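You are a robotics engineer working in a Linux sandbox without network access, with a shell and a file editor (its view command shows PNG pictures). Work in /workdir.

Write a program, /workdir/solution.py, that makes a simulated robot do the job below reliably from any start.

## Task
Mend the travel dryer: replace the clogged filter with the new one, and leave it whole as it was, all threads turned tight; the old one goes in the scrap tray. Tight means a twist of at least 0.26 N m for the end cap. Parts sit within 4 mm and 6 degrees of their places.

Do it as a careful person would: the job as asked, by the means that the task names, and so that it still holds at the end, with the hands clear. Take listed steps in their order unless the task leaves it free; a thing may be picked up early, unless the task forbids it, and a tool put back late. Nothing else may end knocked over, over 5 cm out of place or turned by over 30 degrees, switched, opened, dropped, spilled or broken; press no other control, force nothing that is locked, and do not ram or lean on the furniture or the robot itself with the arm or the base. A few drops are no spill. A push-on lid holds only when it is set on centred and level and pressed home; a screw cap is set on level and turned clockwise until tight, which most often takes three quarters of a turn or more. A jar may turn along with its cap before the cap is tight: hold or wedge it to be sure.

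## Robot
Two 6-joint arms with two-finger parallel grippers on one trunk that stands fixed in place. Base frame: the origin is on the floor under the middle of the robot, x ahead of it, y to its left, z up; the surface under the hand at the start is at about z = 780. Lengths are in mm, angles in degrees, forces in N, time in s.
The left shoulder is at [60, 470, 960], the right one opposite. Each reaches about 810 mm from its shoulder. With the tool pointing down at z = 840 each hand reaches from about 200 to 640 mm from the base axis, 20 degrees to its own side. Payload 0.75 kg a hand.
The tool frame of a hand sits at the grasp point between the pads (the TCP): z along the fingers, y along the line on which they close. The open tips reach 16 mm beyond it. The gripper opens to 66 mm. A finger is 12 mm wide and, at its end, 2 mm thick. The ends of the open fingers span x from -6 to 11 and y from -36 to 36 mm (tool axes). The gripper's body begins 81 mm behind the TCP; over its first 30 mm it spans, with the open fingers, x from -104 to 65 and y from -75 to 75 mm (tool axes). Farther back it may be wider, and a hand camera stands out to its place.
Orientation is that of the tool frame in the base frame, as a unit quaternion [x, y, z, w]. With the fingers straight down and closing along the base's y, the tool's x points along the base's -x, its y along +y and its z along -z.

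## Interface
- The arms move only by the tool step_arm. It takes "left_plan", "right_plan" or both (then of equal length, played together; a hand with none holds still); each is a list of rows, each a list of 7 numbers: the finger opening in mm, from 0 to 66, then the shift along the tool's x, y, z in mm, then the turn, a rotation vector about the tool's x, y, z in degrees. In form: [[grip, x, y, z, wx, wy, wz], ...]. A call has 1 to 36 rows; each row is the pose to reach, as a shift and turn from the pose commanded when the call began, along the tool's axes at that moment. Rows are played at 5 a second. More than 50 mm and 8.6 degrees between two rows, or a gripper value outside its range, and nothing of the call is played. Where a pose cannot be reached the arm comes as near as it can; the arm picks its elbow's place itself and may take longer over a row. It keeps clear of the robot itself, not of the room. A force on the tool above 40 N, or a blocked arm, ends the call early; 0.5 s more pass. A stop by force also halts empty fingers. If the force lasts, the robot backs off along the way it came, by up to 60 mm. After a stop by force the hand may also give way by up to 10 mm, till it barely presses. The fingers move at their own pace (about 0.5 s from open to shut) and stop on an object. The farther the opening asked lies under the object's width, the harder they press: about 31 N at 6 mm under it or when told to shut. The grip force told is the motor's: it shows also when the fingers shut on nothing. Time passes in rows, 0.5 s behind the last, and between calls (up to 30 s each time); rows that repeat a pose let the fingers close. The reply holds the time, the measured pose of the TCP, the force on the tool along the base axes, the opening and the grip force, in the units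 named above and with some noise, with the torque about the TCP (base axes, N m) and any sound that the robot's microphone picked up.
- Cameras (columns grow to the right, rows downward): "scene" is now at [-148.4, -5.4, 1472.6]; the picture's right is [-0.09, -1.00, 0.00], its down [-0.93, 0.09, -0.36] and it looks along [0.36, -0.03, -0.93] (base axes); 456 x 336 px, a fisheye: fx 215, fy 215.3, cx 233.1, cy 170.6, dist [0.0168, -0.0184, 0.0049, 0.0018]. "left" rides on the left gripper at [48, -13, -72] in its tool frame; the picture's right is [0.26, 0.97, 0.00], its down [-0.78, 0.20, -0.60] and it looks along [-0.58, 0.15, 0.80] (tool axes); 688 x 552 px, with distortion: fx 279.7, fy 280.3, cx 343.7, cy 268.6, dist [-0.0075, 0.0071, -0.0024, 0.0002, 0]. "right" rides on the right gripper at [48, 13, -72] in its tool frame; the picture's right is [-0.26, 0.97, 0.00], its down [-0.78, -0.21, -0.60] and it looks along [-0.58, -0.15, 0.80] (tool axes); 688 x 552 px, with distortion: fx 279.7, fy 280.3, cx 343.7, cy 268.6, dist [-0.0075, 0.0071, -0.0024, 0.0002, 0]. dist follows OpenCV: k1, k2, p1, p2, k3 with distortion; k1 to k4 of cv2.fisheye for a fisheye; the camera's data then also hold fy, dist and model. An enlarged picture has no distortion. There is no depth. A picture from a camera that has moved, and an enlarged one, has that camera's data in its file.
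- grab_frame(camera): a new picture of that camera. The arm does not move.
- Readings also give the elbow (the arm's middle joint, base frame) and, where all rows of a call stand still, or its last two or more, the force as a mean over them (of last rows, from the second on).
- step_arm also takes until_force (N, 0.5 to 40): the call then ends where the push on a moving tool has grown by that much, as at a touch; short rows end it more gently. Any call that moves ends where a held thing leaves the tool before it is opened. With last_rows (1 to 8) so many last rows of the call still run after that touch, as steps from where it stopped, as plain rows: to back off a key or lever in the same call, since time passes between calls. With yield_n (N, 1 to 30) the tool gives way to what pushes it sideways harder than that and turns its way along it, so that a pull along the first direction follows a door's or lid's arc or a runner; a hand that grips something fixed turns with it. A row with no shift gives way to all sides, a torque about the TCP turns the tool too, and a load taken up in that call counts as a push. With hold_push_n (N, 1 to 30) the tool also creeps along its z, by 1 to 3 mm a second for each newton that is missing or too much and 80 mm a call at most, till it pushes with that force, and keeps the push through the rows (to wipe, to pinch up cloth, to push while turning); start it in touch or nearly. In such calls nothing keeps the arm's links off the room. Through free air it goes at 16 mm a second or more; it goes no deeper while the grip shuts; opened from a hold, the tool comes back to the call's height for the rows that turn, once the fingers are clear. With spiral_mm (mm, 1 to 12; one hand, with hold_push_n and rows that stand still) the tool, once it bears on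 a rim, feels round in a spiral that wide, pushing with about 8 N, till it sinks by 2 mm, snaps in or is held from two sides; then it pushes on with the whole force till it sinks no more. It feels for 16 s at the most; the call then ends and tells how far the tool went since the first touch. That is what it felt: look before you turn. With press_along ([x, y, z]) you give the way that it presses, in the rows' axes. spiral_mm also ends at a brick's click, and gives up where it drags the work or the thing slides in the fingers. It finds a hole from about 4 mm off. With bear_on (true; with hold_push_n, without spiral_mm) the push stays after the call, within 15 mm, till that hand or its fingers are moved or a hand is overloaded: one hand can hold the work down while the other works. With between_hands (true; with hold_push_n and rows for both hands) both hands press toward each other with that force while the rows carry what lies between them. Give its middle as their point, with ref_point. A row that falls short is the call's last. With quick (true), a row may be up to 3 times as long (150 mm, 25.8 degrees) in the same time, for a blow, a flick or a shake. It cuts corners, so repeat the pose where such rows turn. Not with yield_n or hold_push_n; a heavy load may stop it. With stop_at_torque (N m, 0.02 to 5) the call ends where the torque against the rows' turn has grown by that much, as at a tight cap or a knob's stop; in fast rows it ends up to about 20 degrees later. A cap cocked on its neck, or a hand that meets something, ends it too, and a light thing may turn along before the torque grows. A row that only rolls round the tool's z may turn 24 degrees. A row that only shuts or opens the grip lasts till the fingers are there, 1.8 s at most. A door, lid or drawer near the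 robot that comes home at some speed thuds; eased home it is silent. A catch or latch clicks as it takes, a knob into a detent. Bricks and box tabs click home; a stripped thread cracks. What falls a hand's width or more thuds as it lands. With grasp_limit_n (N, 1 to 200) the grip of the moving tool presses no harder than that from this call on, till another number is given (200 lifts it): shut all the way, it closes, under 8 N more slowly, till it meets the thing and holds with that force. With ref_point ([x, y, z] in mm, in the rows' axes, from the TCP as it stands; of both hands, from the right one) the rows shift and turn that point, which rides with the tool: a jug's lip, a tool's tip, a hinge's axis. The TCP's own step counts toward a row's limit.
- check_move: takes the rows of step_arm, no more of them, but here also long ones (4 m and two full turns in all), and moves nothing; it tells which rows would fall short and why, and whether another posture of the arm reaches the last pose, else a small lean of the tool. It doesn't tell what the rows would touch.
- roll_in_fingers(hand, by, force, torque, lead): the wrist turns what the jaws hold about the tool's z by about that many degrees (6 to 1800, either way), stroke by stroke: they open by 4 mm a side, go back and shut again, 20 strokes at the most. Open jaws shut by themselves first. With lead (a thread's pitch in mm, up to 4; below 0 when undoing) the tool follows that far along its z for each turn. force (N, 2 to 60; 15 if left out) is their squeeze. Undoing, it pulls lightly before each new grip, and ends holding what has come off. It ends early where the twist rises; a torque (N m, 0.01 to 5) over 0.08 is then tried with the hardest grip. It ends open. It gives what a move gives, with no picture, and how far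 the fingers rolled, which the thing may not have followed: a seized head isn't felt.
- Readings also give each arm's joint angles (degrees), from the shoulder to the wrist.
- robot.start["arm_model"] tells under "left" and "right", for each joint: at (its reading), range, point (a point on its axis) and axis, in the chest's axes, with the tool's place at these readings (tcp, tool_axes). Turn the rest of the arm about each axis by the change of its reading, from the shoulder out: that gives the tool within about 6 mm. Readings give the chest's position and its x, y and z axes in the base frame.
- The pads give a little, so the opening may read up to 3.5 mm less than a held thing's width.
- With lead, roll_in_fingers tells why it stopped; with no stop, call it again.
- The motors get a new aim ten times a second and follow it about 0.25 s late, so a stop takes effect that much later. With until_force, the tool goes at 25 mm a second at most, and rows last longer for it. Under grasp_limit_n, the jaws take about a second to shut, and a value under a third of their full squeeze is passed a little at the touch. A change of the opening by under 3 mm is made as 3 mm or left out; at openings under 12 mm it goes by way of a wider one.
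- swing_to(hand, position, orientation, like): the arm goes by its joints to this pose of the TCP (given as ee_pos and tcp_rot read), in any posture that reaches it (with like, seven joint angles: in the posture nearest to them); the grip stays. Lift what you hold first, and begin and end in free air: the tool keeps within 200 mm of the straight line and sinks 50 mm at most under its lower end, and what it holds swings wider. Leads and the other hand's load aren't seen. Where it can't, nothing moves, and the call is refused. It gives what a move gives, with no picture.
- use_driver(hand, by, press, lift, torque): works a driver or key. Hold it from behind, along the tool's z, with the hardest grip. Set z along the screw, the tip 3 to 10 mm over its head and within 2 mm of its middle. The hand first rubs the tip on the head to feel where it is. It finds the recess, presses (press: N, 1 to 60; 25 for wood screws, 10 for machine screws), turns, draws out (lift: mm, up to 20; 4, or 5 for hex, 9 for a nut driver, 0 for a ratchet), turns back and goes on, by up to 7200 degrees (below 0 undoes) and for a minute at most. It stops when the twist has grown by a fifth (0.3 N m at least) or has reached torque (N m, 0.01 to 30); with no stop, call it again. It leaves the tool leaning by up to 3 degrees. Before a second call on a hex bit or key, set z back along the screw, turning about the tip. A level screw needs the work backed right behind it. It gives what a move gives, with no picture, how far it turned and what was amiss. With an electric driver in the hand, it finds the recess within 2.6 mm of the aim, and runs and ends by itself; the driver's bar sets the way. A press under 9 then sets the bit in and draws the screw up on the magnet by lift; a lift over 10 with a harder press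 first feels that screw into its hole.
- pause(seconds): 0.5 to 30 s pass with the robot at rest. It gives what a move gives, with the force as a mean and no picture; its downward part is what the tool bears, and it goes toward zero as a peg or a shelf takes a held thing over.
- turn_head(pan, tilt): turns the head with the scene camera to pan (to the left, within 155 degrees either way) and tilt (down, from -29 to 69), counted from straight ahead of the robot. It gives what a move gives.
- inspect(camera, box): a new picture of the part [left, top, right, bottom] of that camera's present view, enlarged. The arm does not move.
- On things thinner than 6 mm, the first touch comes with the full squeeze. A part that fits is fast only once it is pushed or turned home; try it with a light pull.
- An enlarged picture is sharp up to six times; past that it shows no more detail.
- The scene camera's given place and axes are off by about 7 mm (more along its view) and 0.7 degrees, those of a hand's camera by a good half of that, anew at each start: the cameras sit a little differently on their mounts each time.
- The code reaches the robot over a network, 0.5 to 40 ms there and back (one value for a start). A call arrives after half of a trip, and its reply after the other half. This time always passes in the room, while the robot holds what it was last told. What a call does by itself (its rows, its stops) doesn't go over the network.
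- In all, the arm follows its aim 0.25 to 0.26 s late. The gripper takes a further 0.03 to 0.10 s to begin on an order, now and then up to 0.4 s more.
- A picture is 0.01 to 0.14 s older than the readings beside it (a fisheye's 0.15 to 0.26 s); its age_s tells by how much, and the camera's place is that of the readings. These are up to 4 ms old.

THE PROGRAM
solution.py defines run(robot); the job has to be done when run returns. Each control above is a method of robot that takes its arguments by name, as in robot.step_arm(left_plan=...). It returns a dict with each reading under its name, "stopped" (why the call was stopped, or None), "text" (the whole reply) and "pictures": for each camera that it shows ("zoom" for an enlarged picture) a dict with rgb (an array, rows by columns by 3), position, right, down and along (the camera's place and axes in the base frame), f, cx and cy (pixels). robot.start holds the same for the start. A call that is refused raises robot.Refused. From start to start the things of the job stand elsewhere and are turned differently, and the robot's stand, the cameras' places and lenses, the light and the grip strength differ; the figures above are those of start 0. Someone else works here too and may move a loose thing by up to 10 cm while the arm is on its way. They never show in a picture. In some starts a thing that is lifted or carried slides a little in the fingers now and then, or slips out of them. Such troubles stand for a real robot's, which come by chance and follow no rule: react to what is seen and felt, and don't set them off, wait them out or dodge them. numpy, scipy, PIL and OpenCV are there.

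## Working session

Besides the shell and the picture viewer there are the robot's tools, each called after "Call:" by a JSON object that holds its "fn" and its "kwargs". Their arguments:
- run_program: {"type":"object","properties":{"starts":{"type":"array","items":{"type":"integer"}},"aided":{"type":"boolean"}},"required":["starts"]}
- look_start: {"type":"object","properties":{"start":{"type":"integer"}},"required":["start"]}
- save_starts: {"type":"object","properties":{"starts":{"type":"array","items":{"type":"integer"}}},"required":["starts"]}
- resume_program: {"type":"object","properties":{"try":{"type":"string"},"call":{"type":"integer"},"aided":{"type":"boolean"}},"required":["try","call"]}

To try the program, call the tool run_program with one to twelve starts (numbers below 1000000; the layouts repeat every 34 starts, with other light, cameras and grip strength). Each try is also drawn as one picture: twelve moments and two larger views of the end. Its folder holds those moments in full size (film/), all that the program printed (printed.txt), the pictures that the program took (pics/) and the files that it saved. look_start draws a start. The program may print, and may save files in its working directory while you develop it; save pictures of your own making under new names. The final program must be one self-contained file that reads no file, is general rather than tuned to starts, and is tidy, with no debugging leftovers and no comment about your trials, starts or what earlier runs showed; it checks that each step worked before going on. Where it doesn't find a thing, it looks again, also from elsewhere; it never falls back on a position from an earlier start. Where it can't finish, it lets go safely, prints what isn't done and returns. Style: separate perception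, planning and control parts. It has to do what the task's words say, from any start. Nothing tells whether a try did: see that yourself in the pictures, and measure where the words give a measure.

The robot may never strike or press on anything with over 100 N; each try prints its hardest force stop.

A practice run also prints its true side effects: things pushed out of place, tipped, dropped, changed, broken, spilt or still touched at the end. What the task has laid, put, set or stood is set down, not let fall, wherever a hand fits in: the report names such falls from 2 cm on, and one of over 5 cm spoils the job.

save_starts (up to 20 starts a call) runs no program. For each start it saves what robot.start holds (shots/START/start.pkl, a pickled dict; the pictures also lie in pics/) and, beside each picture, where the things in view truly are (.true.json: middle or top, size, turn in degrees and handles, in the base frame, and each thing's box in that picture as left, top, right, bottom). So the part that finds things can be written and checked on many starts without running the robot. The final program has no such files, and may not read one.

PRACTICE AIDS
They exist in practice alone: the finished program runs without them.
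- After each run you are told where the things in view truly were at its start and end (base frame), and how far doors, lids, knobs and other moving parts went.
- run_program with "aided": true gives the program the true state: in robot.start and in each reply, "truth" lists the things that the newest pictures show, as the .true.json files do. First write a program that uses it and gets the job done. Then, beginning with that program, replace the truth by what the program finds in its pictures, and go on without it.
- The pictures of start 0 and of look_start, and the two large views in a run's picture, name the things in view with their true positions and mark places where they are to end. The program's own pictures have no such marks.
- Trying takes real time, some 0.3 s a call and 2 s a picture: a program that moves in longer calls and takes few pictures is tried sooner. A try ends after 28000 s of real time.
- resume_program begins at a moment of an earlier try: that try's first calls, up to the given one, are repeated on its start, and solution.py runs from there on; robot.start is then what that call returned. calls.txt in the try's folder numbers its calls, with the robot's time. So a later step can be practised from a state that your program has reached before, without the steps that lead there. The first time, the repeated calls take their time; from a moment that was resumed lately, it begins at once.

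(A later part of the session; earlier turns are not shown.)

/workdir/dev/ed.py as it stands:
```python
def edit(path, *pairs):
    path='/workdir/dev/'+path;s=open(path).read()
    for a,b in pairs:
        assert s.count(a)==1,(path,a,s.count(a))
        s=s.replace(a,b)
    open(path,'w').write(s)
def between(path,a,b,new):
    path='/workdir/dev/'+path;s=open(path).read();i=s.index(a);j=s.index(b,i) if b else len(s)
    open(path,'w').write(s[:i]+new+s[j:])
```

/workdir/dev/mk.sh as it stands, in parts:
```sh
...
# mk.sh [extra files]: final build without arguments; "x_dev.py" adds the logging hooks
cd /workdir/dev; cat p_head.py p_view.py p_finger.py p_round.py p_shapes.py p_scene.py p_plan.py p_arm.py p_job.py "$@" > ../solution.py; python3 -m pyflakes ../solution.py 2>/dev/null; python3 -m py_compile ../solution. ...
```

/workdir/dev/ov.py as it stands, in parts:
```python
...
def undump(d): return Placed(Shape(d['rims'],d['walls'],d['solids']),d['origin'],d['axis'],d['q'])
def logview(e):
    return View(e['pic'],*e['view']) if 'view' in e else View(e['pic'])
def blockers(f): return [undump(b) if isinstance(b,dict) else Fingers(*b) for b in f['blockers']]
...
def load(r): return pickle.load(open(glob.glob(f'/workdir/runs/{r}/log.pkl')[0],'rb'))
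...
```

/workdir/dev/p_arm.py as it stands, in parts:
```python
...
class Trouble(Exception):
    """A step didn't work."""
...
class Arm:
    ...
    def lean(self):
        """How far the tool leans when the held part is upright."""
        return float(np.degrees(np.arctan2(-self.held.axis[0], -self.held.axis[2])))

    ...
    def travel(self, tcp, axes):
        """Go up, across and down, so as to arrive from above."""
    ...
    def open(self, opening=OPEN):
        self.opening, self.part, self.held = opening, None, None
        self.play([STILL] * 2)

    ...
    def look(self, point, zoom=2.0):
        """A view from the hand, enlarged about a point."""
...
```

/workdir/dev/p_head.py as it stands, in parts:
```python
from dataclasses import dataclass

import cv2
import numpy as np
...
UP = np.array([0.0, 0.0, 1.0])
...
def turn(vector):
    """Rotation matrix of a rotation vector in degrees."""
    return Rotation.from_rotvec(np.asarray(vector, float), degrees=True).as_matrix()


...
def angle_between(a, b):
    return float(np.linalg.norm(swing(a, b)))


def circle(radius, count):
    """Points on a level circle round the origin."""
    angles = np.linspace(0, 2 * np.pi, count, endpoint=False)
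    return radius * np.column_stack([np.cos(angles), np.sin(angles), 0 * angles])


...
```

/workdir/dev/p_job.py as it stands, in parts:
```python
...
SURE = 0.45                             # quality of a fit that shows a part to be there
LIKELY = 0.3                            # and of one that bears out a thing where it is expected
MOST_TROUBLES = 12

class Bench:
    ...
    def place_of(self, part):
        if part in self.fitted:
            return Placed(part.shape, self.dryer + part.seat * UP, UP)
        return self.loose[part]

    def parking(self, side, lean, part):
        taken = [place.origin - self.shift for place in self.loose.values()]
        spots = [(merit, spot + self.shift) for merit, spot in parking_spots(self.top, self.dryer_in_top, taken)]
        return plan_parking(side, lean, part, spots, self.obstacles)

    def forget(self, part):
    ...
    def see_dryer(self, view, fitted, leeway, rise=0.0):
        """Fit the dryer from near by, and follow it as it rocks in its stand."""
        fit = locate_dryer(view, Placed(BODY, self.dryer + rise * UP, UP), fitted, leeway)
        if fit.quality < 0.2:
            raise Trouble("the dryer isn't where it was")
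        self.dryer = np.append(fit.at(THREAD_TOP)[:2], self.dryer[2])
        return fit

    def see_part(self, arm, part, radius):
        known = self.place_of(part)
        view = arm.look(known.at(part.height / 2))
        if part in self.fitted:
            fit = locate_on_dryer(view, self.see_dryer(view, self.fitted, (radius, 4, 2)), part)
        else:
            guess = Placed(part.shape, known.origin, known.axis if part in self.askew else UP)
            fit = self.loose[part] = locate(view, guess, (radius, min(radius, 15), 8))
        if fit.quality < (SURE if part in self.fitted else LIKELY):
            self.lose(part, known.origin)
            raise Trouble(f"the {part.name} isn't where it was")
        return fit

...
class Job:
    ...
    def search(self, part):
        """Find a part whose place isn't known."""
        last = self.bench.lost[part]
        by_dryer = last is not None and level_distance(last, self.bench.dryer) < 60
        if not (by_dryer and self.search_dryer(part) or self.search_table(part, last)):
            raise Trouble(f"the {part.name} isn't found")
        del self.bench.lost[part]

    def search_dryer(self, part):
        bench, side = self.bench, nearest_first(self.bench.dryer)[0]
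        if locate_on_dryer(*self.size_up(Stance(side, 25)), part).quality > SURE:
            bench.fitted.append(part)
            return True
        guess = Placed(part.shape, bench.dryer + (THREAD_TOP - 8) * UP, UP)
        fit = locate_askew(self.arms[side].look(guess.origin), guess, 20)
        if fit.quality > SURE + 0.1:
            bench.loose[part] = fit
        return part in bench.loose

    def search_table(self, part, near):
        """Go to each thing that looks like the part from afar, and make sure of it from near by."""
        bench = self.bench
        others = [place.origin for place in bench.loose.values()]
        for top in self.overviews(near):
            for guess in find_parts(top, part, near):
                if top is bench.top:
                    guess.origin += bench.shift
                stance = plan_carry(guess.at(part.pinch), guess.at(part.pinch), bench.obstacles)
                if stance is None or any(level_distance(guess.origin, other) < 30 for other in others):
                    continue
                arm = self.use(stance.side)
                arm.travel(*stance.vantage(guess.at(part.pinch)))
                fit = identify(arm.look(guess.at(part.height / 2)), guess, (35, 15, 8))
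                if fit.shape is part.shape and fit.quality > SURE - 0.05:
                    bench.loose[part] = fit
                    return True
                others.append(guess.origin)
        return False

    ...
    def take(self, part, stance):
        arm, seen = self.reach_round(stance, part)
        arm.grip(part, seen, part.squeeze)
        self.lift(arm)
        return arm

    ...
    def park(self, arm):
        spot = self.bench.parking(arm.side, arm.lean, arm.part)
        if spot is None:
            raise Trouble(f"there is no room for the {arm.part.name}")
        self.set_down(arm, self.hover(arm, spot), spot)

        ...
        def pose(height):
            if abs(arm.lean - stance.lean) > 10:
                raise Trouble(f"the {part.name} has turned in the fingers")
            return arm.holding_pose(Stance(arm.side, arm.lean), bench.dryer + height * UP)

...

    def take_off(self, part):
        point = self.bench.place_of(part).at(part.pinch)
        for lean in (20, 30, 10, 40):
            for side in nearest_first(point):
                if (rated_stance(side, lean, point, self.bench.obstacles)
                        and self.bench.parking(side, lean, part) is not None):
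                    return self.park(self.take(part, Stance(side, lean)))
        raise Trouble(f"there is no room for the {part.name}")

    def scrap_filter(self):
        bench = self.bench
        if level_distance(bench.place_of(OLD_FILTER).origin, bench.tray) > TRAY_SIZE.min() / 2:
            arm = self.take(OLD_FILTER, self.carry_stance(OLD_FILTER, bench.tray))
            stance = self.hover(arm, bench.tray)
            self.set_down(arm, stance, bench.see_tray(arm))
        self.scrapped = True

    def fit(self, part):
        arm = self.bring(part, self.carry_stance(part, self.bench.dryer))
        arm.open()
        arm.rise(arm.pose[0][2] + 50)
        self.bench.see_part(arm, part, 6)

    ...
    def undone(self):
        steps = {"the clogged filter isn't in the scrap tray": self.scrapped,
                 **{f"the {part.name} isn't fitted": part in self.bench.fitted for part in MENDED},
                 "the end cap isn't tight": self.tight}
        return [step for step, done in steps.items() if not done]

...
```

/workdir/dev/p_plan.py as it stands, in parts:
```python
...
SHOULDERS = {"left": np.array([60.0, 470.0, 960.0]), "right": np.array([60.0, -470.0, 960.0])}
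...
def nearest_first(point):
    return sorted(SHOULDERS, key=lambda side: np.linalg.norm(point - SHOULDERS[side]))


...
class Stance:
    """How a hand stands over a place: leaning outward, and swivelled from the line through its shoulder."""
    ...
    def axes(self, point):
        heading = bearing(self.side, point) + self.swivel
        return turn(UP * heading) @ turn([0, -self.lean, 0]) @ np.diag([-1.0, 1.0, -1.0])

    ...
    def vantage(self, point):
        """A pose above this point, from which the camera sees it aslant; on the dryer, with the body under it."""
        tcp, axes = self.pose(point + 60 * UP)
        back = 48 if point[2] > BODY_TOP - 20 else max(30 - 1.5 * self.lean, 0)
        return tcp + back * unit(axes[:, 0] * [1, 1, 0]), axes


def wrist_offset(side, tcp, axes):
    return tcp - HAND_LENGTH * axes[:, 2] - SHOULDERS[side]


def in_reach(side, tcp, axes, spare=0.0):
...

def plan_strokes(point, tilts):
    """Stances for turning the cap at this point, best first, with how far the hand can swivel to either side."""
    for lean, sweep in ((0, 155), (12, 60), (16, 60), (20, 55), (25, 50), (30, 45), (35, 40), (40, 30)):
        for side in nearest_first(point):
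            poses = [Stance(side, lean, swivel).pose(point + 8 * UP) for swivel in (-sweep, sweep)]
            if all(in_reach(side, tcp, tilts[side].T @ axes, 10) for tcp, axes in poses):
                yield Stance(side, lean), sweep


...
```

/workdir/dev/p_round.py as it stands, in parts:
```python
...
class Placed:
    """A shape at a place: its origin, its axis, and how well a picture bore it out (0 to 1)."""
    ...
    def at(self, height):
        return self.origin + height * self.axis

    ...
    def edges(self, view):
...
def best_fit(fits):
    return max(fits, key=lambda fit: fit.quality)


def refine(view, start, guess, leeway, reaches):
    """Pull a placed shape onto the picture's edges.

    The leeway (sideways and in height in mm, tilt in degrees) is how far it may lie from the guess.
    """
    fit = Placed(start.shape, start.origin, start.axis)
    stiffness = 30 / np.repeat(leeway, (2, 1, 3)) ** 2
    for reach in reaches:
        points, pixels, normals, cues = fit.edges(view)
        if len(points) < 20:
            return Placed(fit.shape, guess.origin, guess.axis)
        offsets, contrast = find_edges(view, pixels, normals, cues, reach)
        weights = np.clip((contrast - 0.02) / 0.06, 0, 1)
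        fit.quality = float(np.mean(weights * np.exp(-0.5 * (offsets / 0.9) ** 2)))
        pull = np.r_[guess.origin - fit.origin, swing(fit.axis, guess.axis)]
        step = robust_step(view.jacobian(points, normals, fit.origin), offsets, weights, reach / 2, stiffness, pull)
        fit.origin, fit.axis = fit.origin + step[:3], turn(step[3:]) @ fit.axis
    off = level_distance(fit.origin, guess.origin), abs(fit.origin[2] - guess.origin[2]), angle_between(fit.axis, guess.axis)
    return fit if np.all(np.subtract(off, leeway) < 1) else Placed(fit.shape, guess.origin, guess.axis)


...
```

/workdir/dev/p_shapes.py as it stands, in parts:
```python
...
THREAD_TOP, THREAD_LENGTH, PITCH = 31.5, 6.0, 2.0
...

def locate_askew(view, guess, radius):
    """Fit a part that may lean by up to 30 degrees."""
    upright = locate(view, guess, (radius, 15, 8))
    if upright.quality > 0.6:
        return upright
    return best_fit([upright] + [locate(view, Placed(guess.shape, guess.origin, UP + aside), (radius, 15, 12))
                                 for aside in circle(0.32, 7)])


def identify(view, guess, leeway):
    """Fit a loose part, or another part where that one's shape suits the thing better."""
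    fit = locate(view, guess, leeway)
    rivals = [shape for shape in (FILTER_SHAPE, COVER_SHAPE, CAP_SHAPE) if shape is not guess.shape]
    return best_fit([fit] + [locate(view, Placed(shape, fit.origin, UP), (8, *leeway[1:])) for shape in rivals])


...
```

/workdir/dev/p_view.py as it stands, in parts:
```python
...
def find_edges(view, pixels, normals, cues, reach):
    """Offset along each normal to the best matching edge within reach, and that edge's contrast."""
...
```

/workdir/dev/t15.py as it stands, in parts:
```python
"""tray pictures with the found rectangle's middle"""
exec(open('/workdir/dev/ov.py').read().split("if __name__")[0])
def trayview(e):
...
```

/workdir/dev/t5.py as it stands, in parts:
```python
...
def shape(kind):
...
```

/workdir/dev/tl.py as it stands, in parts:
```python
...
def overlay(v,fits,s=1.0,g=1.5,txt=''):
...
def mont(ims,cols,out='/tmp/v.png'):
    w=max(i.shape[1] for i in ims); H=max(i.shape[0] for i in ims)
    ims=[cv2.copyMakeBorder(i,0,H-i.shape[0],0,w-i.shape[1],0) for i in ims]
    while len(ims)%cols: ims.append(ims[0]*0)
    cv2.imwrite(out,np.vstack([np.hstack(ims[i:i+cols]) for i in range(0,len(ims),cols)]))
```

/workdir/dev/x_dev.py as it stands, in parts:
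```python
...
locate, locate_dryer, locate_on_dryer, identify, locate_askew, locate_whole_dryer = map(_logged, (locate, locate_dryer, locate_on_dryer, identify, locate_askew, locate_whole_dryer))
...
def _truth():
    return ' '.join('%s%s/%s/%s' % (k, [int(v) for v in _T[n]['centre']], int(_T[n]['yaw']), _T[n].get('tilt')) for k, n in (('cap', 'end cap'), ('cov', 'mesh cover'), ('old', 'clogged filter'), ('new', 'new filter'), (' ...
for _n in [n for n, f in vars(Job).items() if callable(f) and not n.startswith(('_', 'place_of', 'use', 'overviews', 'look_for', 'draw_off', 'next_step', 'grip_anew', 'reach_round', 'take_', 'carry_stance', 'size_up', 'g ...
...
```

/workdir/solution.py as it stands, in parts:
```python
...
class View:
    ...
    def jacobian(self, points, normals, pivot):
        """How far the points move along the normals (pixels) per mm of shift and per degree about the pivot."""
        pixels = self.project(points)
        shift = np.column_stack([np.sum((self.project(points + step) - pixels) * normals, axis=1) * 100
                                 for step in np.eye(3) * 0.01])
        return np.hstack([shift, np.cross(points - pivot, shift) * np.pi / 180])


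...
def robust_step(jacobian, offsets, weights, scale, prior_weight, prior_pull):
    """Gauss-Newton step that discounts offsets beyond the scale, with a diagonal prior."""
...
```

```bash
cd /workdir && cat dev/ov.py; cat dev/sum.py; cat dev/t6.py | head -60
```

```text
"""ov.py RUNDIR scale cols idx... : overlays of logged fits -> /tmp/v.png"""
exec(open('/workdir/dev/tl.py').read())
def undump(d): return Placed(Shape(d['rims'],d['walls'],d['solids']),d['origin'],d['axis'],d['q'])
def logview(e):
    return View(e['pic'],*e['view']) if 'view' in e else View(e['pic'])
def blockers(f): return [undump(b) if isinstance(b,dict) else Fingers(*b) for b in f['blockers']]
def draw(e,s,txt=''):
    v=logview(e);im=overlay(v,[],s=s,txt=txt+' '+' '.join('%s %.2f'%(f['who'][4:],f['fit']['q']) for f in e['fits']))
    for f in e['fits']:
        v.blockers=blockers(f);P,u,n,c=undump(f['fit']).edges(v)
        if not len(P): continue
        o,ct=find_edges(v,u,n,c,2)
        for x,oo,cc in zip(u,o,ct): cv2.circle(im,tuple(np.round(((x+.5)*s-.5)*16).astype(int)),12,(0,255,0) if abs(oo)<1 and cc>.04 else (255,0,255),-1,cv2.LINE_AA,4)
    return im
def load(r): return pickle.load(open(glob.glob(f'/workdir/runs/{r}/log.pkl')[0],'rb'))
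if __name__=='__main__' and len(sys.argv)>3:
    ims=[];L=load(sys.argv[1])
    for a in sys.argv[4:]:
        if ':' in a: r,a=a.split(':');L=load(r)
        ims.append(draw(L[int(a)],float(sys.argv[2]),a))
    mont(ims,int(sys.argv[3]))
"""sum.py RUNGLOB: one summary per run"""
import sys,glob,re
for d in sorted(sum((glob.glob(f'/workdir/runs/{a}') for a in sys.argv[1:]),[]),key=lambda d:(d.split('_start')[0],int(d.split('_start')[1].split('_')[0]))):
    L=open(d+'/dev.txt').read().split('\n');qs={}
    for l in L:
        m=re.search(r'#\d+ (\w+) q([\d.]+)',l)
        if m: qs.setdefault(m[1].replace('see_','').replace('_dryer',''),[]).append(float(m[2]))
    st=[re.sub(r".*side='(.).*lean=(\d+).*\), (\d+).*",r'\1\2/\3',l) for l in L if '< strokes' in l]
    over=[re.search(r'over \[(.*?)\]',L[i-1]+L[i-2])  for i,l in enumerate(L) if '< bring' in l]
    tw=[re.search(r"M \[(.*?)\]",L[i-2])[1].split(',')[2].strip() for i,l in enumerate(L) if "< tighten True" in l]
    F=max((sum(float(x)**2 for x in m[1].split(','))**.5,l[:3]) for l in L for m in [re.search(r'F \[(.*?)\]',l)] if m)
    print(d.split('/')[-1],' '.join(st),'on:',*['('+','.join(o[1].split())+')' for o in over if o],'Mz',*tw,'F%.0f@%s'%F,'q:',' '.join('%s%.2f'%(k[:4],min(v)) for k,v in qs.items()),'off?',''.join(l.split()[-1][0] for l in L if '< comes_off' in l),'tt',sum('> tighten' in l for l in L))
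    for l in L:
        if 'RAISED' in l or 'Traceback' in l or ('!' in l[:12] and not re.search('as much as was asked|torque',l)): print('     ',re.sub(r'\s+',' ',l).replace('; the commanded pose is now the measured one','')[:int(230 if 'RAISED' in l else 130)])
exec(open('/workdir/dev/tl.py').read())
ims=[]
for s in (0,1,2,4,5,6,7,8,9,10,11):
    L=pickle.load(open(f'runs/012_start{s}/log.pkl','rb'));T=L[-1]['truth'];t0=time.time()
    top=TopView([View(e['pic']) for e in L[3:]],(160,-500),(660,560))
    d=find_dryer(top,[OLD_FILTER,COVER,CAP]);tr=find_tray(top);n=(find_parts(top,NEW_FILTER)+[None])[0]
    e=lambda p,k:None if p is None else p[:2]-T[k]['centre'][:2]
    h=find_handle(top,d) if d else [1,0]
    c=np.array(T['end cap']['centre'][:2])
    print(s,top.white.round(),'dryer',d and (round(d.quality,2),e(d.origin,'end cap')),'h %.0f'%(np.degrees(np.arctan2(h[1],h[0]))-T['end cap']['yaw']),'tray',e(tr,'scrap tray'),'new',n and (round(n.quality,2),e(n.origin,'new filter')),'%.1fs'%(time.time()-t0))
    im=(np.clip(top.colours(780)*200,0,255)).astype(np.uint8)[...,::-1].copy();f=free_room(top);im[f>55]=im[f>55]*[.7,1,.7];im[f==0]//=np.uint8(2)
    ims.append(im[::-1,::-1].copy())
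mont(ims[:9],3)
```

```bash
cd /workdir && python3 dev/ov.py 036_start11 0.62 3 55 56 67 68 70 72 && cat dev/tl.py
```

```text
"""dev helpers: load perception modules, logs, overlays"""
import pickle,glob,sys,time
for f in ('p_head','p_view','p_finger','p_round','p_shapes','p_scene'):
    exec(open(f'/workdir/dev/{f}.py').read())
np.set_printoptions(precision=2,suppress=True,linewidth=170)
def toolpose(r,h): return np.array(r[h+'_ee_pos']),Rotation.from_quat(r[h+'_tcp_rot']).as_matrix()
def toolview(pic,r,h,mount=None):
    p,R=toolpose(r,h); ax=picture_axes(pic)@R
    if mount is None: return View(pic,R.T@(pic['position']-p),ax)
    return View(pic,mount[0],ax@mount[1])
def mount_of(pic,r,h):
    v=toolview(pic,r,h);a=v.axes.copy();p=v.position.copy();q=calibrate_mount(v,r[h+'_grip_width'])
    return (v.position,a.T@v.axes),q,v.position-p
def overlay(v,fits,s=1.0,g=1.5,txt=''):
    im=(255*(v.rgb[...,::-1]/255)**(1/g)).astype(np.uint8); im=cv2.resize(im,None,fx=s,fy=s,interpolation=cv2.INTER_CUBIC if s>1 else cv2.INTER_AREA)
    for k,f in enumerate(fits):
        P,u,n,c=f.edges(v)
        if not len(P): continue
        o,ct=find_edges(v,u,n,c,2)
        for x,oo,cc in zip(u,o,ct):
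            cv2.circle(im,tuple(np.round(((x+.5)*s-.5)*16).astype(int)),14,(0,255,0) if abs(oo)<1 and cc>.04 else (255,0,255),-1,cv2.LINE_AA,4)
    cv2.putText(im,txt,(3,14),0,.45,(0,255,255),1)
    return im
def mont(ims,cols,out='/tmp/v.png'):
    w=max(i.shape[1] for i in ims); H=max(i.shape[0] for i in ims)
    ims=[cv2.copyMakeBorder(i,0,H-i.shape[0],0,w-i.shape[1],0) for i in ims]
    while len(ims)%cols: ims.append(ims[0]*0)
    cv2.imwrite(out,np.vstack([np.hstack(ims[i:i+cols]) for i in range(0,len(ims),cols)]))
```

View /tmp/v.png

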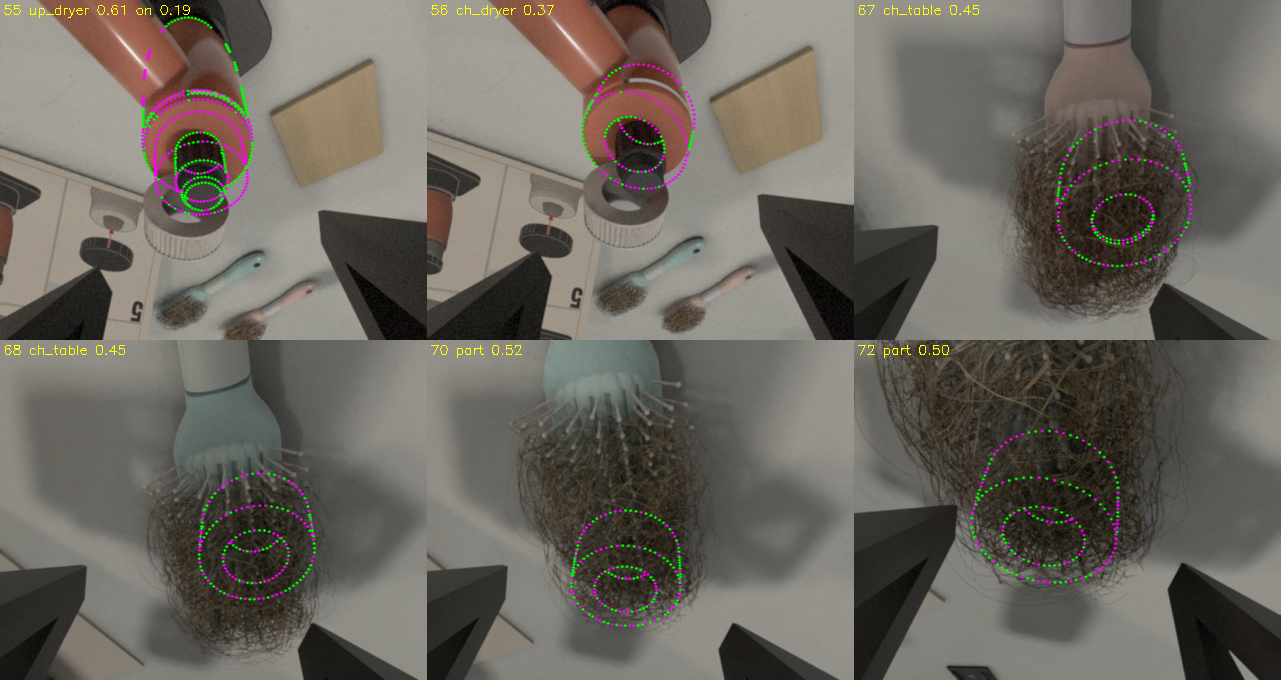

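```bash
cd /workdir && cat > dev/t16.py <<'EOF'
exec(open('/workdir/dev/ov.py').read().split("if __name__")[0])
def agreement(view,pixels,normals,cues):
    o,c=find_edges(view,pixels,normals,cues,2)
    return float(np.mean(np.clip((c-.02)/.06,0,1)*np.exp(-.5*(o/.9)**2)))
rows=[]
for d in sorted(glob.glob('/workdir/runs/03[0246]_*')):
    if not glob.glob(d+'/log.pkl'): continue
    L=pickle.load(open(d+'/log.pkl','rb'))
    for i,e in enumerate(L):
        for f in e['fits']:
            if f['who'] not in('search_table','see_part','search_dryer') or f['fit']['q']<.25: continue
            v=logview(e);v.blockers=blockers(f);fit=undump(f['fit']);P,u,n,c=fit.edges(v)
            if len(P)<20: continue
            ch=np.mean([agreement(v,u+k*n,n,c) for k in(-9,-5,5,9)])
            dist=min(np.linalg.norm(np.array(t['centre'][:2])-fit.origin[:2]) for k,t in e['truth'].items() if k in('end cap','mesh cover','new filter','clogged filter'))
            rows.append((d.split('/')[-1],i,f['who'],f['fit']['q'],ch,dist,fit.shape.rims[0][0]))
pickle.dump(rows,open('/tmp/t16.pkl','wb'))
for who in('search_table','see_part','search_dryer'):
    for good in(1,0):
        R=sorted([r for r in rows if r[2]==who and (r[5]<25)==good],key=lambda r:(r[3]-r[4])*(1 if good else -1))
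        print(who,'true' if good else 'false',len(R))
        for r in R[:9]: print('   %s #%d q%.2f chance %.2f diff %.2f dist %.0f r%.0f'%(r[0],r[1],r[3],r[4],r[3]-r[4],r[5],r[6]))
EOF
python3 dev/t16.py
```

```text
search_table true 34
   030_start3 #52 q0.52 chance 0.14 diff 0.37 dist 6 r26
   036_start11 #33 q0.61 chance 0.10 diff 0.51 dist 0 r26
   034_start29 #62 q0.65 chance 0.12 diff 0.53 dist 2 r27
   032_start25 #20 q0.62 chance 0.06 diff 0.56 dist 5 r27
   036_start4 #30 q0.68 chance 0.10 diff 0.58 dist 1 r27
   036_start11 #23 q0.71 chance 0.12 diff 0.59 dist 3 r27
   034_start32 #43 q0.71 chance 0.12 diff 0.59 dist 2 r26
   032_start26 #6 q0.66 chance 0.05 diff 0.61 dist 5 r23
   034_start31 #44 q0.73 chance 0.10 diff 0.62 dist 5 r26
search_table false 34
   036_start17 #72 q0.36 chance 0.19 diff 0.17 dist 286 r23
   036_start11 #104 q0.35 chance 0.18 diff 0.17 dist 293 r23
   036_start17 #84 q0.37 chance 0.21 diff 0.16 dist 353 r26
   036_start11 #141 q0.38 chance 0.23 diff 0.15 dist 377 r27
   036_start17 #164 q0.53 chance 0.38 diff 0.15 dist 408 r23
   036_start17 #134 q0.44 chance 0.29 diff 0.15 dist 348 r27
   036_start17 #70 q0.36 chance 0.21 diff 0.15 dist 268 r26
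   036_start17 #125 q0.34 chance 0.22 diff 0.13 dist 365 r23
   036_start17 #102 q0.34 chance 0.22 diff 0.12 dist 367 r26
see_part true 166
   036_start11 #28 q0.50 chance 0.10 diff 0.40 dist 1 r26
   036_start11 #17 q0.60 chance 0.15 diff 0.45 dist 2 r27
   034_start25 #22 q0.54 chance 0.07 diff 0.47 dist 4 r26
   032_start26 #17 q0.59 chance 0.12 diff 0.47 dist 2 r27
   032_start25 #41 q0.59 chance 0.08 diff 0.50 dist 3 r26
   032_start25 #25 q0.58 chance 0.08 diff 0.51 dist 4 r26
   034_start25 #39 q0.61 chance 0.09 diff 0.52 dist 3 r26
   034_start25 #17 q0.59 chance 0.06 diff 0.52 dist 2 r27
   034_start25 #48 q0.62 chance 0.08 diff 0.54 dist 1 r27
see_part false 13
   036_start11 #70 q0.52 chance 0.37 diff 0.16 dist 402 r23
   036_start17 #189 q0.53 chance 0.40 diff 0.14 dist 397 r23
   036_start17 #166 q0.51 chance 0.40 diff 0.11 dist 400 r23
   036_start17 #188 q0.52 chance 0.42 diff 0.10 dist 390 r23
   036_start17 #181 q0.50 chance 0.40 diff 0.10 dist 396 r23
   036_start17 #168 q0.52 chance 0.43 diff 0.10 dist 402 r23
   036_start17 #175 q0.52 chance 0.43 diff 0.10 dist 399 r23
   036_start17 #190 q0.45 chance 0.36 diff 0.09 dist 396 r23
   036_start17 #167 q0.49 chance 0.40 diff 0.09 dist 402 r23
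search_dryer true 5
   036_start17 #152 q0.25 chance 0.11 diff 0.15 dist 3 r23
   036_start17 #123 q0.25 chance 0.11 diff 0.15 dist 2 r23
   036_start17 #100 q0.44 chance 0.12 diff 0.33 dist 9 r26
   036_start17 #68 q0.47 chance 0.13 diff 0.33 dist 9 r26
   036_start4 #73 q0.71 chance 0.16 diff 0.55 dist 1 r26
search_dryer false 1
   036_start11 #56 q0.37 chance 0.15 diff 0.22 dist 44 r23
```

```bash
cd /workdir && for s in 17 4; do echo == $s; awk '/INJECT dropmesh/{f=1} f' runs/036_start$s/dev.txt | sed 's/cap\[[^ ]* //; s/old\[[^ ]* //' | cut -c1-170 | grep -v creep | head -32; done
```

```text
== 17
291   INJECT dropmesh cover
299   RAISED bring Trouble('injected slip') cov[312,75,945]/-134/39 new[319,59,931]/-78/0 dry[313,0,872]/-96/0
300 > survey
308 < survey  cov[312,75,945]/-134/39 new[319,59,931]/-78/0 dry[313,0,872]/-96/0
308 > search mesh cover
308  > search_dryer mesh cover
311   #67 sizeup_dryer q0.46 [317.9  57.7 922.2] d [-0.3  0.7  2.2] tilt [-0.5  0.4] tool [  4.4   0.5 115.2] [ 1.1 26. ]
311   tilt [-0.7  0.9  0. ]
311   #67 see_on q0.17 [317.4  58.8 921.4] d [-0.5  1.2 -0.8] tilt [-1.2  0.2] tool [  5.6  -0.4 115.4] [ 2.  25.1]
312   #68 search_dryer q0.47 [318.6  68.1 934.1] d [ -0.1   9.6 -11.5] tilt [-18.4 -20.8] tool [  6.6   5.8 100.8] [-6.7 -0.7]
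312  < search_dryer False 
312  > search_table mesh cover [319.   63.  998.3]
315   #69 search_table q0.01 [430.9  98.4 784.6] d [-3.7 -1.2  0.6] tilt [-0. -0.] tool [35.1 -7.1 81.6] [ 0.4 25.5]
318   spin 60.8 l t463 [ 437.7  100.  1019.9] F [4.2, -2.9, 0.4] M [0.06, 0.07, -0.04] w 65.9 0.1 sw-3 
321   #70 search_table q0.36 [570.3 151.3 785.4] d [ 8.9 -3.9  1.4] tilt [0.5 0.1] tool [28.3  1.5 87. ] [-0.2 21.6]
329   #72 search_table q0.36 [588.9 152.3 769.9] d [  2.3 -20.3 -14.1] tilt [-3.2  1.3] tool [ 27.4 -14.5 105.5] [ 3.3 20.5]
342   #74 search_table q0.08 [358.3 161.8 776.6] d [-3.  -7.2 -7.4] tilt [-1.8 -1.2] tool [55.8 -6.6 76.1] [-0.6 38.4]
347   #75 search_table q0.25 [664.9 535.6 779. ] d [-2.8 -0.1 -5. ] tilt [-0.4 -0. ] tool [38.9  0.5 88.1] [ 0.5 20.5]
379   #81 search_table q0.18 [632.2  46.1 795.6] d [ -7.6 -29.2  11.6] tilt [ 0.2 -0.4] tool [ 45.4 -23.6  73.3] [ 0.1 36.7]
390   #84 search_table q0.37 [661.6 144.7 788.4] d [  0.1 -14.9   4.4] tilt [0.7 0.3] tool [ 31.5 -12.6  77. ] [-0.6 29.2]
413   #89 search_table q0.25 [593.3 511.8 785.9] d [ 1.6 -0.   1.9] tilt [-1.4 -0.7] tool [33.7 -0.1 81.7] [ 1.5 20. ]
418   #90 search_table q0.09 [457.8 480.1 786.7] d [2.1 0.5 2.7] tilt [-1.2 -0.6] tool [12.5  0.6 89.7] [ 1.3 15.2]
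428   #92 search_table q0.87 [ 294.4 -202.7  788.6] d [ 2.1 36.6  4.6] tilt [-0.7 -0.2] tool [-4.9 22.8 91.7] [ 0.7 16.2]
432   #93 search_table q0.10 [ 346.6 -282.6  785.7] d [0.1 9.1 1.7] tilt [-2.3 -0.6] tool [16.2  5.8 89.2] [ 2.4 16.6]
438  < search_table False 
438  RAISED search Trouble("the mesh cover isn't found") cov[312,75,945]/-134/39 new[319,59,931]/-78/0 dry[313,0,872]/-96/0
438 > survey
447 < survey  cov[312,75,945]/-134/39 new[319,59,931]/-78/0 dry[313,0,872]/-96/0
447 > search mesh cover
447  > search_dryer mesh cover
450   #99 sizeup_dryer q0.46 [318.8  58.9 922. ] d [0.1 0.4 2. ] tilt [0.1 0. ] tool [  3.7  -0.4 116.2] [ 0.  26.1]
450   tilt [-0.7  0.9  0. ]
== 4
331   INJECT dropmesh cover
337   RAISED bring Trouble('injected slip') cov[376,17,944]/-82/27 new[374,11,931]/-128/0 dry[382,-50,872]/-82/0
338 > survey
346 < survey  cov[376,17,944]/-82/27 new[374,11,931]/-128/0 dry[382,-50,872]/-82/0
346 > search mesh cover
346  > search_dryer mesh cover
349   #72 sizeup_dryer q0.52 [373.5   8.5 919.8] d [-0.4  0.1 -0.2] tilt [-0.2  0. ] tool [  3.7   0.6 115.4] [ 0.4 26.1]
349   tilt [-1.8  0.   0. ]
349   #72 see_on q0.23 [373.1   9.4 919.2] d [-0.4  0.9 -0.6] tilt [-0.5 -0.1] tool [  4.6   0.6 115.5] [ 0.6 25.6]
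350   #73 search_dryer q0.71 [374.3   9.7 933.5] d [ 0.8  0.9 -9.6] tilt [-24.4  11.5] tool [ -2.1   1.8 102.8] [23.4 10.8]
350  < search_dryer True 
350 < search  cov[376,17,944]/-82/27 new[374,11,931]/-128/0 dry[382,-50,872]/-82/0
350 > take mesh cover Stance(side='left', lean=20, swivel=0.0)
353  #74 see_part q0.72 [375.2  10.4 931.7] d [ 0.9  0.8 -1.8] tilt [-24.5  11.4] tool [-17.4  -4.6 102. ] [23.1  5.9]
360  #75 see_part q0.75 [374.6   9.5 931.7] d [-0.6 -1.  -0. ] tilt [-24.8  11.5] tool [ 8.7 -7.4 45. ] [23.2  5.1]
367   RAISED grip Trouble('the fingers missed the mesh cover') cov[377,16,944]/-84/27 new[374,11,931]/-131/0 dry[382,-50,872]/-82/0
368 > survey
376 < survey  cov[377,16,944]/-84/27 new[374,10,931]/-131/0 dry[382,-50,872]/-82/0
376 > take mesh cover Stance(side='left', lean=20, swivel=0.0)
379  #80 see_part q0.72 [376.3  10.  931.9] d [1.8 0.5 0.2] tilt [-24.2  12.2] tool [-16.7  -4.1 101.9] [24.   6.7]
385  #81 see_part q0.76 [375.4   9.4 931.7] d [-0.9 -0.7 -0.2] tilt [-24.3  12.3] tool [10.8 -8.8 46.6] [23.9  6.1]
392   RAISED grip Trouble('the fingers missed the mesh cover') cov[378,16,944]/-85/28 new[375,11,931]/-131/0 dry[382,-50,872]/-83/0
393 > survey
401 < survey  cov[378,16,944]/-85/27 new[374,10,931]/-131/0 dry[382,-50,872]/-83/0
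401 > take mesh cover Stance(side='left', lean=20, swivel=0.0)
404  #86 see_part q0.72 [376.    9.8 931.3] d [ 0.6  0.4 -0.4] tilt [-24.   12.7] tool [-16.1  -5.2  99.9] [24.2  6.8]
410  #87 see_part q0.76 [375.5   9.6 931.8] d [-0.6 -0.2  0.5] tilt [-24.   12.6] tool [ 9.6 -7.8 44.9] [23.9  6.7]
417   RAISED grip Trouble('the fingers missed the mesh cover') cov[379,16,944]/-86/28 new[375,11,931]/-132/0 dry[382,-50,872]/-83/0
418 > survey
426 < survey  cov[378,16,944]/-86/27 new[374,10,931]/-132/0 dry[382,-50,872]/-82/0
426 > take mesh cover Stance(side='left', lean=20, swivel=0.0)
429  #92 see_part q0.76 [375.7  10.  931.6] d [ 0.2  0.4 -0.2] tilt [-24.1  13.6] tool [-16.6  -5.  101.7] [25.   7.7]
```

```bash
cd /workdir && ls -d runs/0{19,25,26,27,28,30,32,34}_* | wc -l; for f in runs/0{19,25,26,27,28,30,32,34}_*/dev.txt; do grep -n -E "RAISED" $f | grep -E "left the tool|slipped|come to stand|seen in the fingers|turned in" | while IFS=: read n rest; do echo "$f: $(echo $rest | sed 's/; the commanded.*one.)//' | cut -c1-230)"; sed -n "$((n-4)),$((n-2))p" $f | cut -c1-150 | sed 's/^/        /'; done; done
```

```text
42
runs/026_start5/dev.txt: 74 RAISED set_down Trouble('the left arm was stopped: stopped in row 6 (left hand): the held thing left the tool cap[331,444,788]/-32/0 cov[372,173,932]/-77/0 new[379,320,799]/-104/0 dry[387,114,872]/-77/0
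         71  > park left
         71   > set_down left [326.8 448.1 780. ]
         72    spin -155.1 l t107 [ 372.9  168.7 1010.1] F [1.8, -1.9, -1.1] M [0.04, 0.08, -0.01] w 55.8 33.0 sw0 
runs/026_start7/dev.txt: 88 RAISED set_down Trouble('the left arm was stopped: stopped in row 5 (left hand): the held thing left the tool cap[324,409,788]/-97/0 cov[396,108,932]/-73/0 new[353,279,799]/-103/0 dry[415,51,872]/-73/0
         83   > set_down left [321.2 407.4 780. ]
         84    spin 151.1 l t124 [ 394.9  107.7 1006.6] F [3.5, -3.8, -0.5] M [0.01, 0.02, -0.03] w 55.9 25.5 sw0 
         87    #16 see_held q0.71 [322.3 407.9 825.1] d [-0.5 -0.1 -0.3] tilt [-0.3 -0.3] tool [-1.5 -0.3 18.7] [1.  0.6]
runs/027_start15/dev.txt: 173 RAISED bring Trouble('the left arm was stopped: stopped in row 6 (left hand): the held thing left the tool cap[310,400,788]/-42/0 cov[263,6,792]/-74/0 old[323,-112,795]/-85/0 new[302,289,799]/-90/0 dry[373,81,872]/-78/0
        172     #29 see_held q0.81 [300.6 274.2 814.6] d [-1.4  0.1 -0.2] tilt [-0.1  1.8] tool [ 5.6 -0.1 22.2] [ 1.1 20.9]
        172    < lift  cap[310,400,788]/-42/0 cov[263,6,792]/-74/0 old[323,-112,795]/-85/0 new[307,281,825]/-75/1 dry[373,81,872]/-78/0
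        172   < take left 
runs/028_start17/dev.txt: 235 RAISED lift Trouble('the left arm was stopped: stopped in row 3 (left hand): the held thing left the tool cap[281,349,788]/-63/0 cov[384,393,792]/-53/0 old[297,-193,795]/-112/0 new[319,61,931]/-78/0 dry[313,0,872]/-96/0
        233    creep True err [ 0.4 -1.1  0.7] 0.2 l t307 [389.5 382.5 805. ] F [0.7, -0.1, 2.1] M [0.02, 0.14, 0.05] w 65.8 0.2 sw-0
        234    grip 15.0 l t309 [389.6 382.9 804.2] F [-1.7, -0.4, 3.6] M [-0.12, -0.11, 0.01] w 52.5 12.1 sw0 cap[281,349,788]/-63/0 cov[3
        234    > lift left
runs/028_start17/dev.txt: 319 RAISED bring Trouble('the left arm was stopped: stopped in row 7 (left hand): the held thing left the tool cap[274,350,788]/-57/0 cov[319,60,932]/-98/0 old[297,-193,795]/-112/0 new[319,61,931]/-78/0 dry[313,0,872]/-96/0
        318     #55 see_held q0.68 [274.6 351.  809.6] d [ 0.1  0.1 -0.2] tilt [-0.2  1.3] tool [-0.8  0.1 18.2] [ 0.8 -0.3]
        318    < lift  cap[275,352,817]/-63/1 cov[319,60,932]/-98/0 old[297,-193,795]/-112/0 new[319,61,931]/-78/0 dry[313,0,872]/-96/0
        318   < take left 
runs/028_start23/dev.txt: 285 RAISED bring Trouble('the left arm was stopped: stopped in row 7 (left hand): the held thing left the tool cap[287,312,788]/-101/0 cov[354,31,932]/-111/0 old[291,-250,795]/-129/0 new[353,31,931]/-104/0 dry[328,-25,872]/-114/0
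        284     #45 see_held q0.73 [285.1 311.6 809.4] d [-0.4  0.3 -0.2] tilt [1.4 1.2] tool [ 0.5 -0.  19.3] [-0.4  0.2]
        284    < lift  cap[287,312,815]/-93/1 cov[354,31,932]/-111/0 old[291,-250,795]/-129/0 new[353,31,931]/-104/0 dry[328,-25,872]/-114/0
        284   < take left 
runs/028_start23/dev.txt: 320 RAISED bring Trouble('the left arm was stopped: stopped in row 8 (left hand): the held thing left the tool cap[308,306,788]/-94/0 cov[354,31,932]/-111/0 old[291,-250,795]/-129/0 new[353,31,931]/-104/0 dry[328,-25,872]/-114/0
        319     #54 see_held q0.72 [278.5 315.9 808.3] d [ 0.4 -0.2 -0.2] tilt [1.4 1.2] tool [ 0.1  0.1 19. ] [-0.5  0.3]
        319    < lift  cap[280,316,814]/-101/1 cov[354,31,932]/-111/0 old[291,-250,795]/-129/0 new[353,31,931]/-104/0 dry[328,-25,872]/-114/0
        319   < take left 
runs/032_start25/dev.txt: 66 RAISED set_down Trouble('the right arm was stopped: stopped in row 5 (right hand): the held thing left the tool cap[450,-293,788]/-103/0 cov[344,-8,932]/-87/0 new[327,139,799]/-94/0 dry[347,-68,872]/-87/0
         65    #15 see_held q0.71 [ 459.2 -297.9  833.1] d [-0.1 -0.3 -0.1] tilt [ 0.3 -0.9] tool [ 0.2 -0.1 15.2] [0.1 0.2]
         65   < hover Stance(side='right', lean=-0.06269424399304016, swivel=0) 
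         65   > set_down right Stance(side='right', lean=-0.06269424399304016, swivel=0) [ 455.1 -297.1  780. ]
runs/034_start30/dev.txt: 160 RAISED set_down Trouble("the clogged filter doesn't come to stand") cap[378,409,788]/-21/0 cov[357,-19,792]/-22/0 old[414,-145,811]/-69/1 new[421,272,799]/-116/0 dry[466,52,872]/-55/0
        157  #26 follow_tray [ 416.7 -156.7  784. ] [ 413.7 -141.7  784. ]
        157  > set_down left Stance(side='left', lean=39.62522415479691, swivel=0) [ 413.7 -141.7  784. ]
        160    ! stopped in row 10 (left hand): the force on the tool changed by as much as was asked; the commanded pose now lies on the row's line, as far a
```

```bash
cd /workdir && sed -i "s#runs/03\[0246\]_\*#runs/'+sys.argv[1]+'_*#" dev/t16.py && python3 dev/t16.py '02[678]' | cut -c1-90 | awk '/true|false/{n=0} n++<6'
```

```text
search_table true 0
search_table false 0
see_part true 198
   027_start11 #21 q0.47 chance 0.10 diff 0.37 dist 2 r26
   028_start21 #46 q0.54 chance 0.16 diff 0.38 dist 5 r27
   028_start21 #16 q0.55 chance 0.16 diff 0.39 dist 6 r27
   027_start11 #16 q0.60 chance 0.16 diff 0.43 dist 1 r27
   026_start0 #19 q0.58 chance 0.14 diff 0.44 dist 10 r27
see_part false 0
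search_dryer true 0
search_dryer false 0
```

```bash
cd /workdir && cat > dev/t17.py <<'EOF'
exec(open('/workdir/dev/ov.py').read().split("if __name__")[0])
ims=[]
for r,i in(('036_start17',68),('036_start4',73),('036_start11',56)):
    e=load(r)[i];f=e['fits'][0];v=logview(e);v.blockers=blockers(f);g=undump(f['guess']);t=time.time()
    fits=[locate(v,Placed(g.shape,g.origin-[0,0,6],UP+a),(25,15,13)) for a in [np.zeros(3),*circle(.32,7),*circle(.72,12)]]
    b=best_fit(fits);print(r,b.quality,b.origin-g.origin,angle_between(b.axis,UP),np.array(sorted(x.quality for x in fits)[::-1][:5]),time.time()-t)
    ims.append(overlay(v,[b],.6))
mont(ims,3)
EOF
python3 dev/t17.py
```

```text
036_start17 0.8081207846428706 [-2.69  6.26 -8.99] 38.07032142316356 [0.81 0.7  0.67 0.61 0.48] 4.803071975708008
036_start4 0.7244597062762023 [ 0.8   0.67 -9.68] 27.87337369114258 [0.72 0.71 0.69 0.44 0.44] 4.530999422073364
036_start11 0.4720537111726118 [-16.72 -17.82 -12.13] 3.4473731130037417 [0.47 0.37 0.35 0.34 0.33] 4.160372018814087
```

View /tmp/v.png

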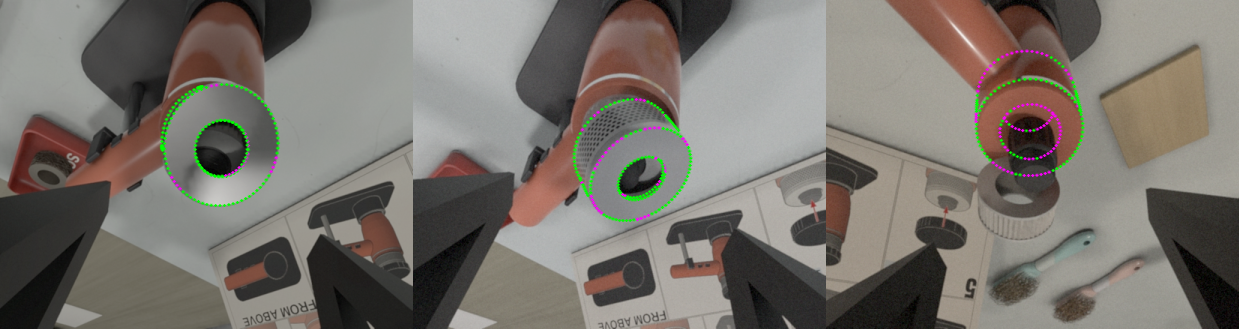

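```bash
cd /workdir && cat dev/ed.py && cat > /tmp/e.py <<'EOF'
exec(open('/workdir/dev/ed.py').read())
edit('p_round.py',
('''def refine(view, start''','''def clarity(contrast):
    return np.clip((contrast - 0.02) / 0.06, 0, 1)


def agreement(offsets, contrast):
    return float(np.mean(clarity(contrast) * np.exp(-0.5 * (offsets / 0.9) ** 2)))


def beyond_chance(view, fit):
    """A fit's quality, less what an outline beside it gets: hair and print have edges everywhere."""
    _, pixels, normals, cues = fit.edges(view)
    if len(pixels) == 0:
        return 0.0
    return fit.quality - np.mean([agreement(*find_edges(view, pixels + aside * normals, normals, cues, 2))
                                  for aside in (-9, -5, 5, 9)])


def refine(view, start'''),
('''        weights = np.clip((contrast - 0.02) / 0.06, 0, 1)
        fit.quality = float(np.mean(weights * np.exp(-0.5 * (offsets / 0.9) ** 2)))
''','''        fit.quality = agreement(offsets, contrast)
'''),
('''        step = robust_step(view.jacobian(points, normals, fit.origin), offsets, weights, reach / 2, stiffness, pull)
''','''        jacobian = view.jacobian(points, normals, fit.origin)
        step = robust_step(jacobian, offsets, clarity(contrast), reach / 2, stiffness, pull)
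'''))
between('p_shapes.py','def locate_askew','def identify','''def locate_askew(view, guess, radius):
    """Fit a part that may lean by up to 45 degrees."""
    upright = locate(view, guess, (radius, 15, 8))
    if upright.quality > 0.6:
        return upright
    return best_fit([upright] + [locate(view, Placed(guess.shape, guess.origin, UP + aside), (radius, 15, 13))
                                 for aside in (*circle(0.32, 7), *circle(0.72, 12))])


''')
edit('p_plan.py',
('''def plan_strokes(''','''def plan_take_off(point, axis):
    """Stances that take a part off the dryer, best first, each with the lean that then has the part upright.

    A part that hangs askew is gripped across its slant.
    """
    options = []
    for side, lean, swivel in product(SHOULDERS, range(0, 41, 10), range(-120, 121, 10)):
        stance = Stance(side, lean, swivel)
        held = axis @ stance.axes(point)
        if abs(held[1]) < 0.15 and -5 < lean_for(held) < 45 and in_reach(side, *stance.pose(point + 40 * UP), 10):
            cost = abs(lean - 21) + 0.3 * abs(swivel) + 100 * abs(held[1]) + nearest_first(point).index(side)
            options.append((cost, stance, lean_for(held)))
    return [option[1:] for option in sorted(options, key=lambda option: option[0])]


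def plan_strokes('''),
('''def wrist_offset(''','''def lean_for(axis):
    """The lean at which an axis, given in the tool frame, stands upright."""
    return float(np.degrees(np.arctan2(-axis[0], -axis[2])))


def wrist_offset('''))
edit('p_head.py',('from dataclasses import dataclass\n','from dataclasses import dataclass\nfrom itertools import product\n'))
edit('p_arm.py',('return float(np.degrees(np.arctan2(-self.held.axis[0], -self.held.axis[2])))','return lean_for(self.held.axis)'))
between('p_job.py','    def take_off(self, part):','    def scrap_filter','''    def take_off(self, part):
        place = self.bench.place_of(part)
        for stance, lean in plan_take_off(place.at(part.pinch), place.axis):
            if self.bench.parking(stance.side, lean, part) is not None:
                return self.park(self.take(part, stance))
        raise Trouble(f"no hand can take the {part.name} off")

''')
edit('p_job.py',
('''        if part in self.fitted:
            fit = locate_on_dryer(view, self.see_dryer(view, self.fitted, (radius, 4, 2)), part)
        else:
            guess = Placed(part.shape, known.origin, known.axis if part in self.askew else UP)
            fit = self.loose[part] = locate(view, guess, (radius, min(radius, 15), 8))
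        if fit.quality < (SURE if part in self.fitted else LIKELY):
''','''        if part in self.fitted:
            fit = locate_on_dryer(view, self.see_dryer(view, self.fitted, (radius, 4, 2)), part)
            there = fit.quality > SURE
        else:
            guess = Placed(part.shape, known.origin, known.axis if part in self.askew else UP)
            fit = self.loose[part] = locate(view, guess, (radius, min(radius, 15), 8))
            there = beyond_chance(view, fit) > DISTINCT
        if not there:
'''),
('''MOST_TROUBLES''' + ''' = 12''','''DISTINCT = 0.24                         # by how much the fit of a loose part has to beat chance
MOST_TROUBLES = 12'''),
('''(THREAD_TOP - 8) * UP, UP)
        fit = locate_askew(self.arms[side].look(guess.origin), guess, 20)''','''(THREAD_TOP - 14) * UP, UP)
        fit = locate_askew(self.arms[side].look(guess.origin), guess, 25)'''),
('''                arm.travel(*stance.vantage(guess.at(part.pinch)))
                fit = identify(arm.look(guess.at(part.height / 2)), guess, (35, 15, 8))
                if fit.shape is part.shape and fit.quality > SURE - 0.05:
''','''                arm.travel(*stance.vantage(guess.at(part.pinch + 20)))
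                view = arm.look(guess.at(part.height / 2))
                fit = identify(view, guess, (35, 15, 8))
                if fit.shape is part.shape and beyond_chance(view, fit) > DISTINCT:
'''))
EOF
python3 /tmp/e.py && dev/mk.sh x_dev.py y13.py && python3 - <<'EOF'
import sys,time; sys.path.insert(0,'/workdir')
import os; os.chdir('/tmp')
import solution as S, numpy as np
for p in ([340,-27,936],[463,50,936],[292,205,936],[440,-40,936]):
    for ax in ([0,0,1],S.turn([-24,12,0])@S.UP,S.turn([-27,-27,0])@S.UP):
        t=time.time();o=S.plan_take_off(np.array(p,float),np.array(ax,float));print(p,len(o),[(s.side[0],s.lean,s.swivel,round(l)) for s,l in o[:4]],round(time.time()-t,2))
EOF
```

```text
def edit(path, *pairs):
    path='/workdir/dev/'+path;s=open(path).read()
    for a,b in pairs:
        assert s.count(a)==1,(path,a,s.count(a))
        s=s.replace(a,b)
    open(path,'w').write(s)
def between(path,a,b,new):
    path='/workdir/dev/'+path;s=open(path).read();i=s.index(a);j=s.index(b,i) if b else len(s)
    open(path,'w').write(s[:i]+new+s[j:])
[340, -27, 936] 157 [('r', 20, 0, 20), ('l', 20, 0, 20), ('r', 20, -10, 20), ('r', 20, 10, 20)] 0.02
[340, -27, 936] 16 [('r', 10, 0, 37), ('r', 10, 10, 37), ('r', 0, 0, 27), ('r', 10, -10, 36)] 0.0
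[340, -27, 936] 6 [('l', 40, 10, 2), ('l', 40, 20, 2), ('r', 0, 80, 38), ('r', 0, 70, 38)] 0.0
[463, 50, 936] 46 [('l', 20, 0, 20), ('l', 20, -10, 20), ('l', 20, 10, 20), ('l', 20, -20, 20)] 0.01
[463, 50, 936] 3 [('l', 30, -60, 4), ('l', 40, -70, 13), ('l', 40, -60, 14)] 0.0
[463, 50, 936] 3 [('l', 40, 0, 2), ('l', 40, 10, 2), ('l', 40, -10, 2)] 0.0
[292, 205, 936] 125 [('l', 20, 0, 20), ('l', 20, -10, 20), ('l', 20, 10, 20), ('l', 20, -20, 20)] 0.01
[292, 205, 936] 14 [('l', 30, -70, 3), ('l', 30, -60, 3), ('l', 30, -50, 4), ('l', 40, -70, 13)] 0.0
[292, 205, 936] 3 [('l', 40, 0, 2), ('l', 40, 10, 2), ('l', 40, -10, 3)] 0.0
[440, -40, 936] 64 [('r', 20, 0, 20), ('r', 20, -10, 20), ('r', 20, 10, 20), ('r', 20, -20, 20)] 0.01
[440, -40, 936] 3 [('r', 10, 10, 37), ('r', 10, 20, 37), ('r', 10, 0, 36)] 0.0
[440, -40, 936] 3 [('l', 40, 10, 2), ('l', 40, 0, 2), ('l', 40, 20, 2)] 0.0
```

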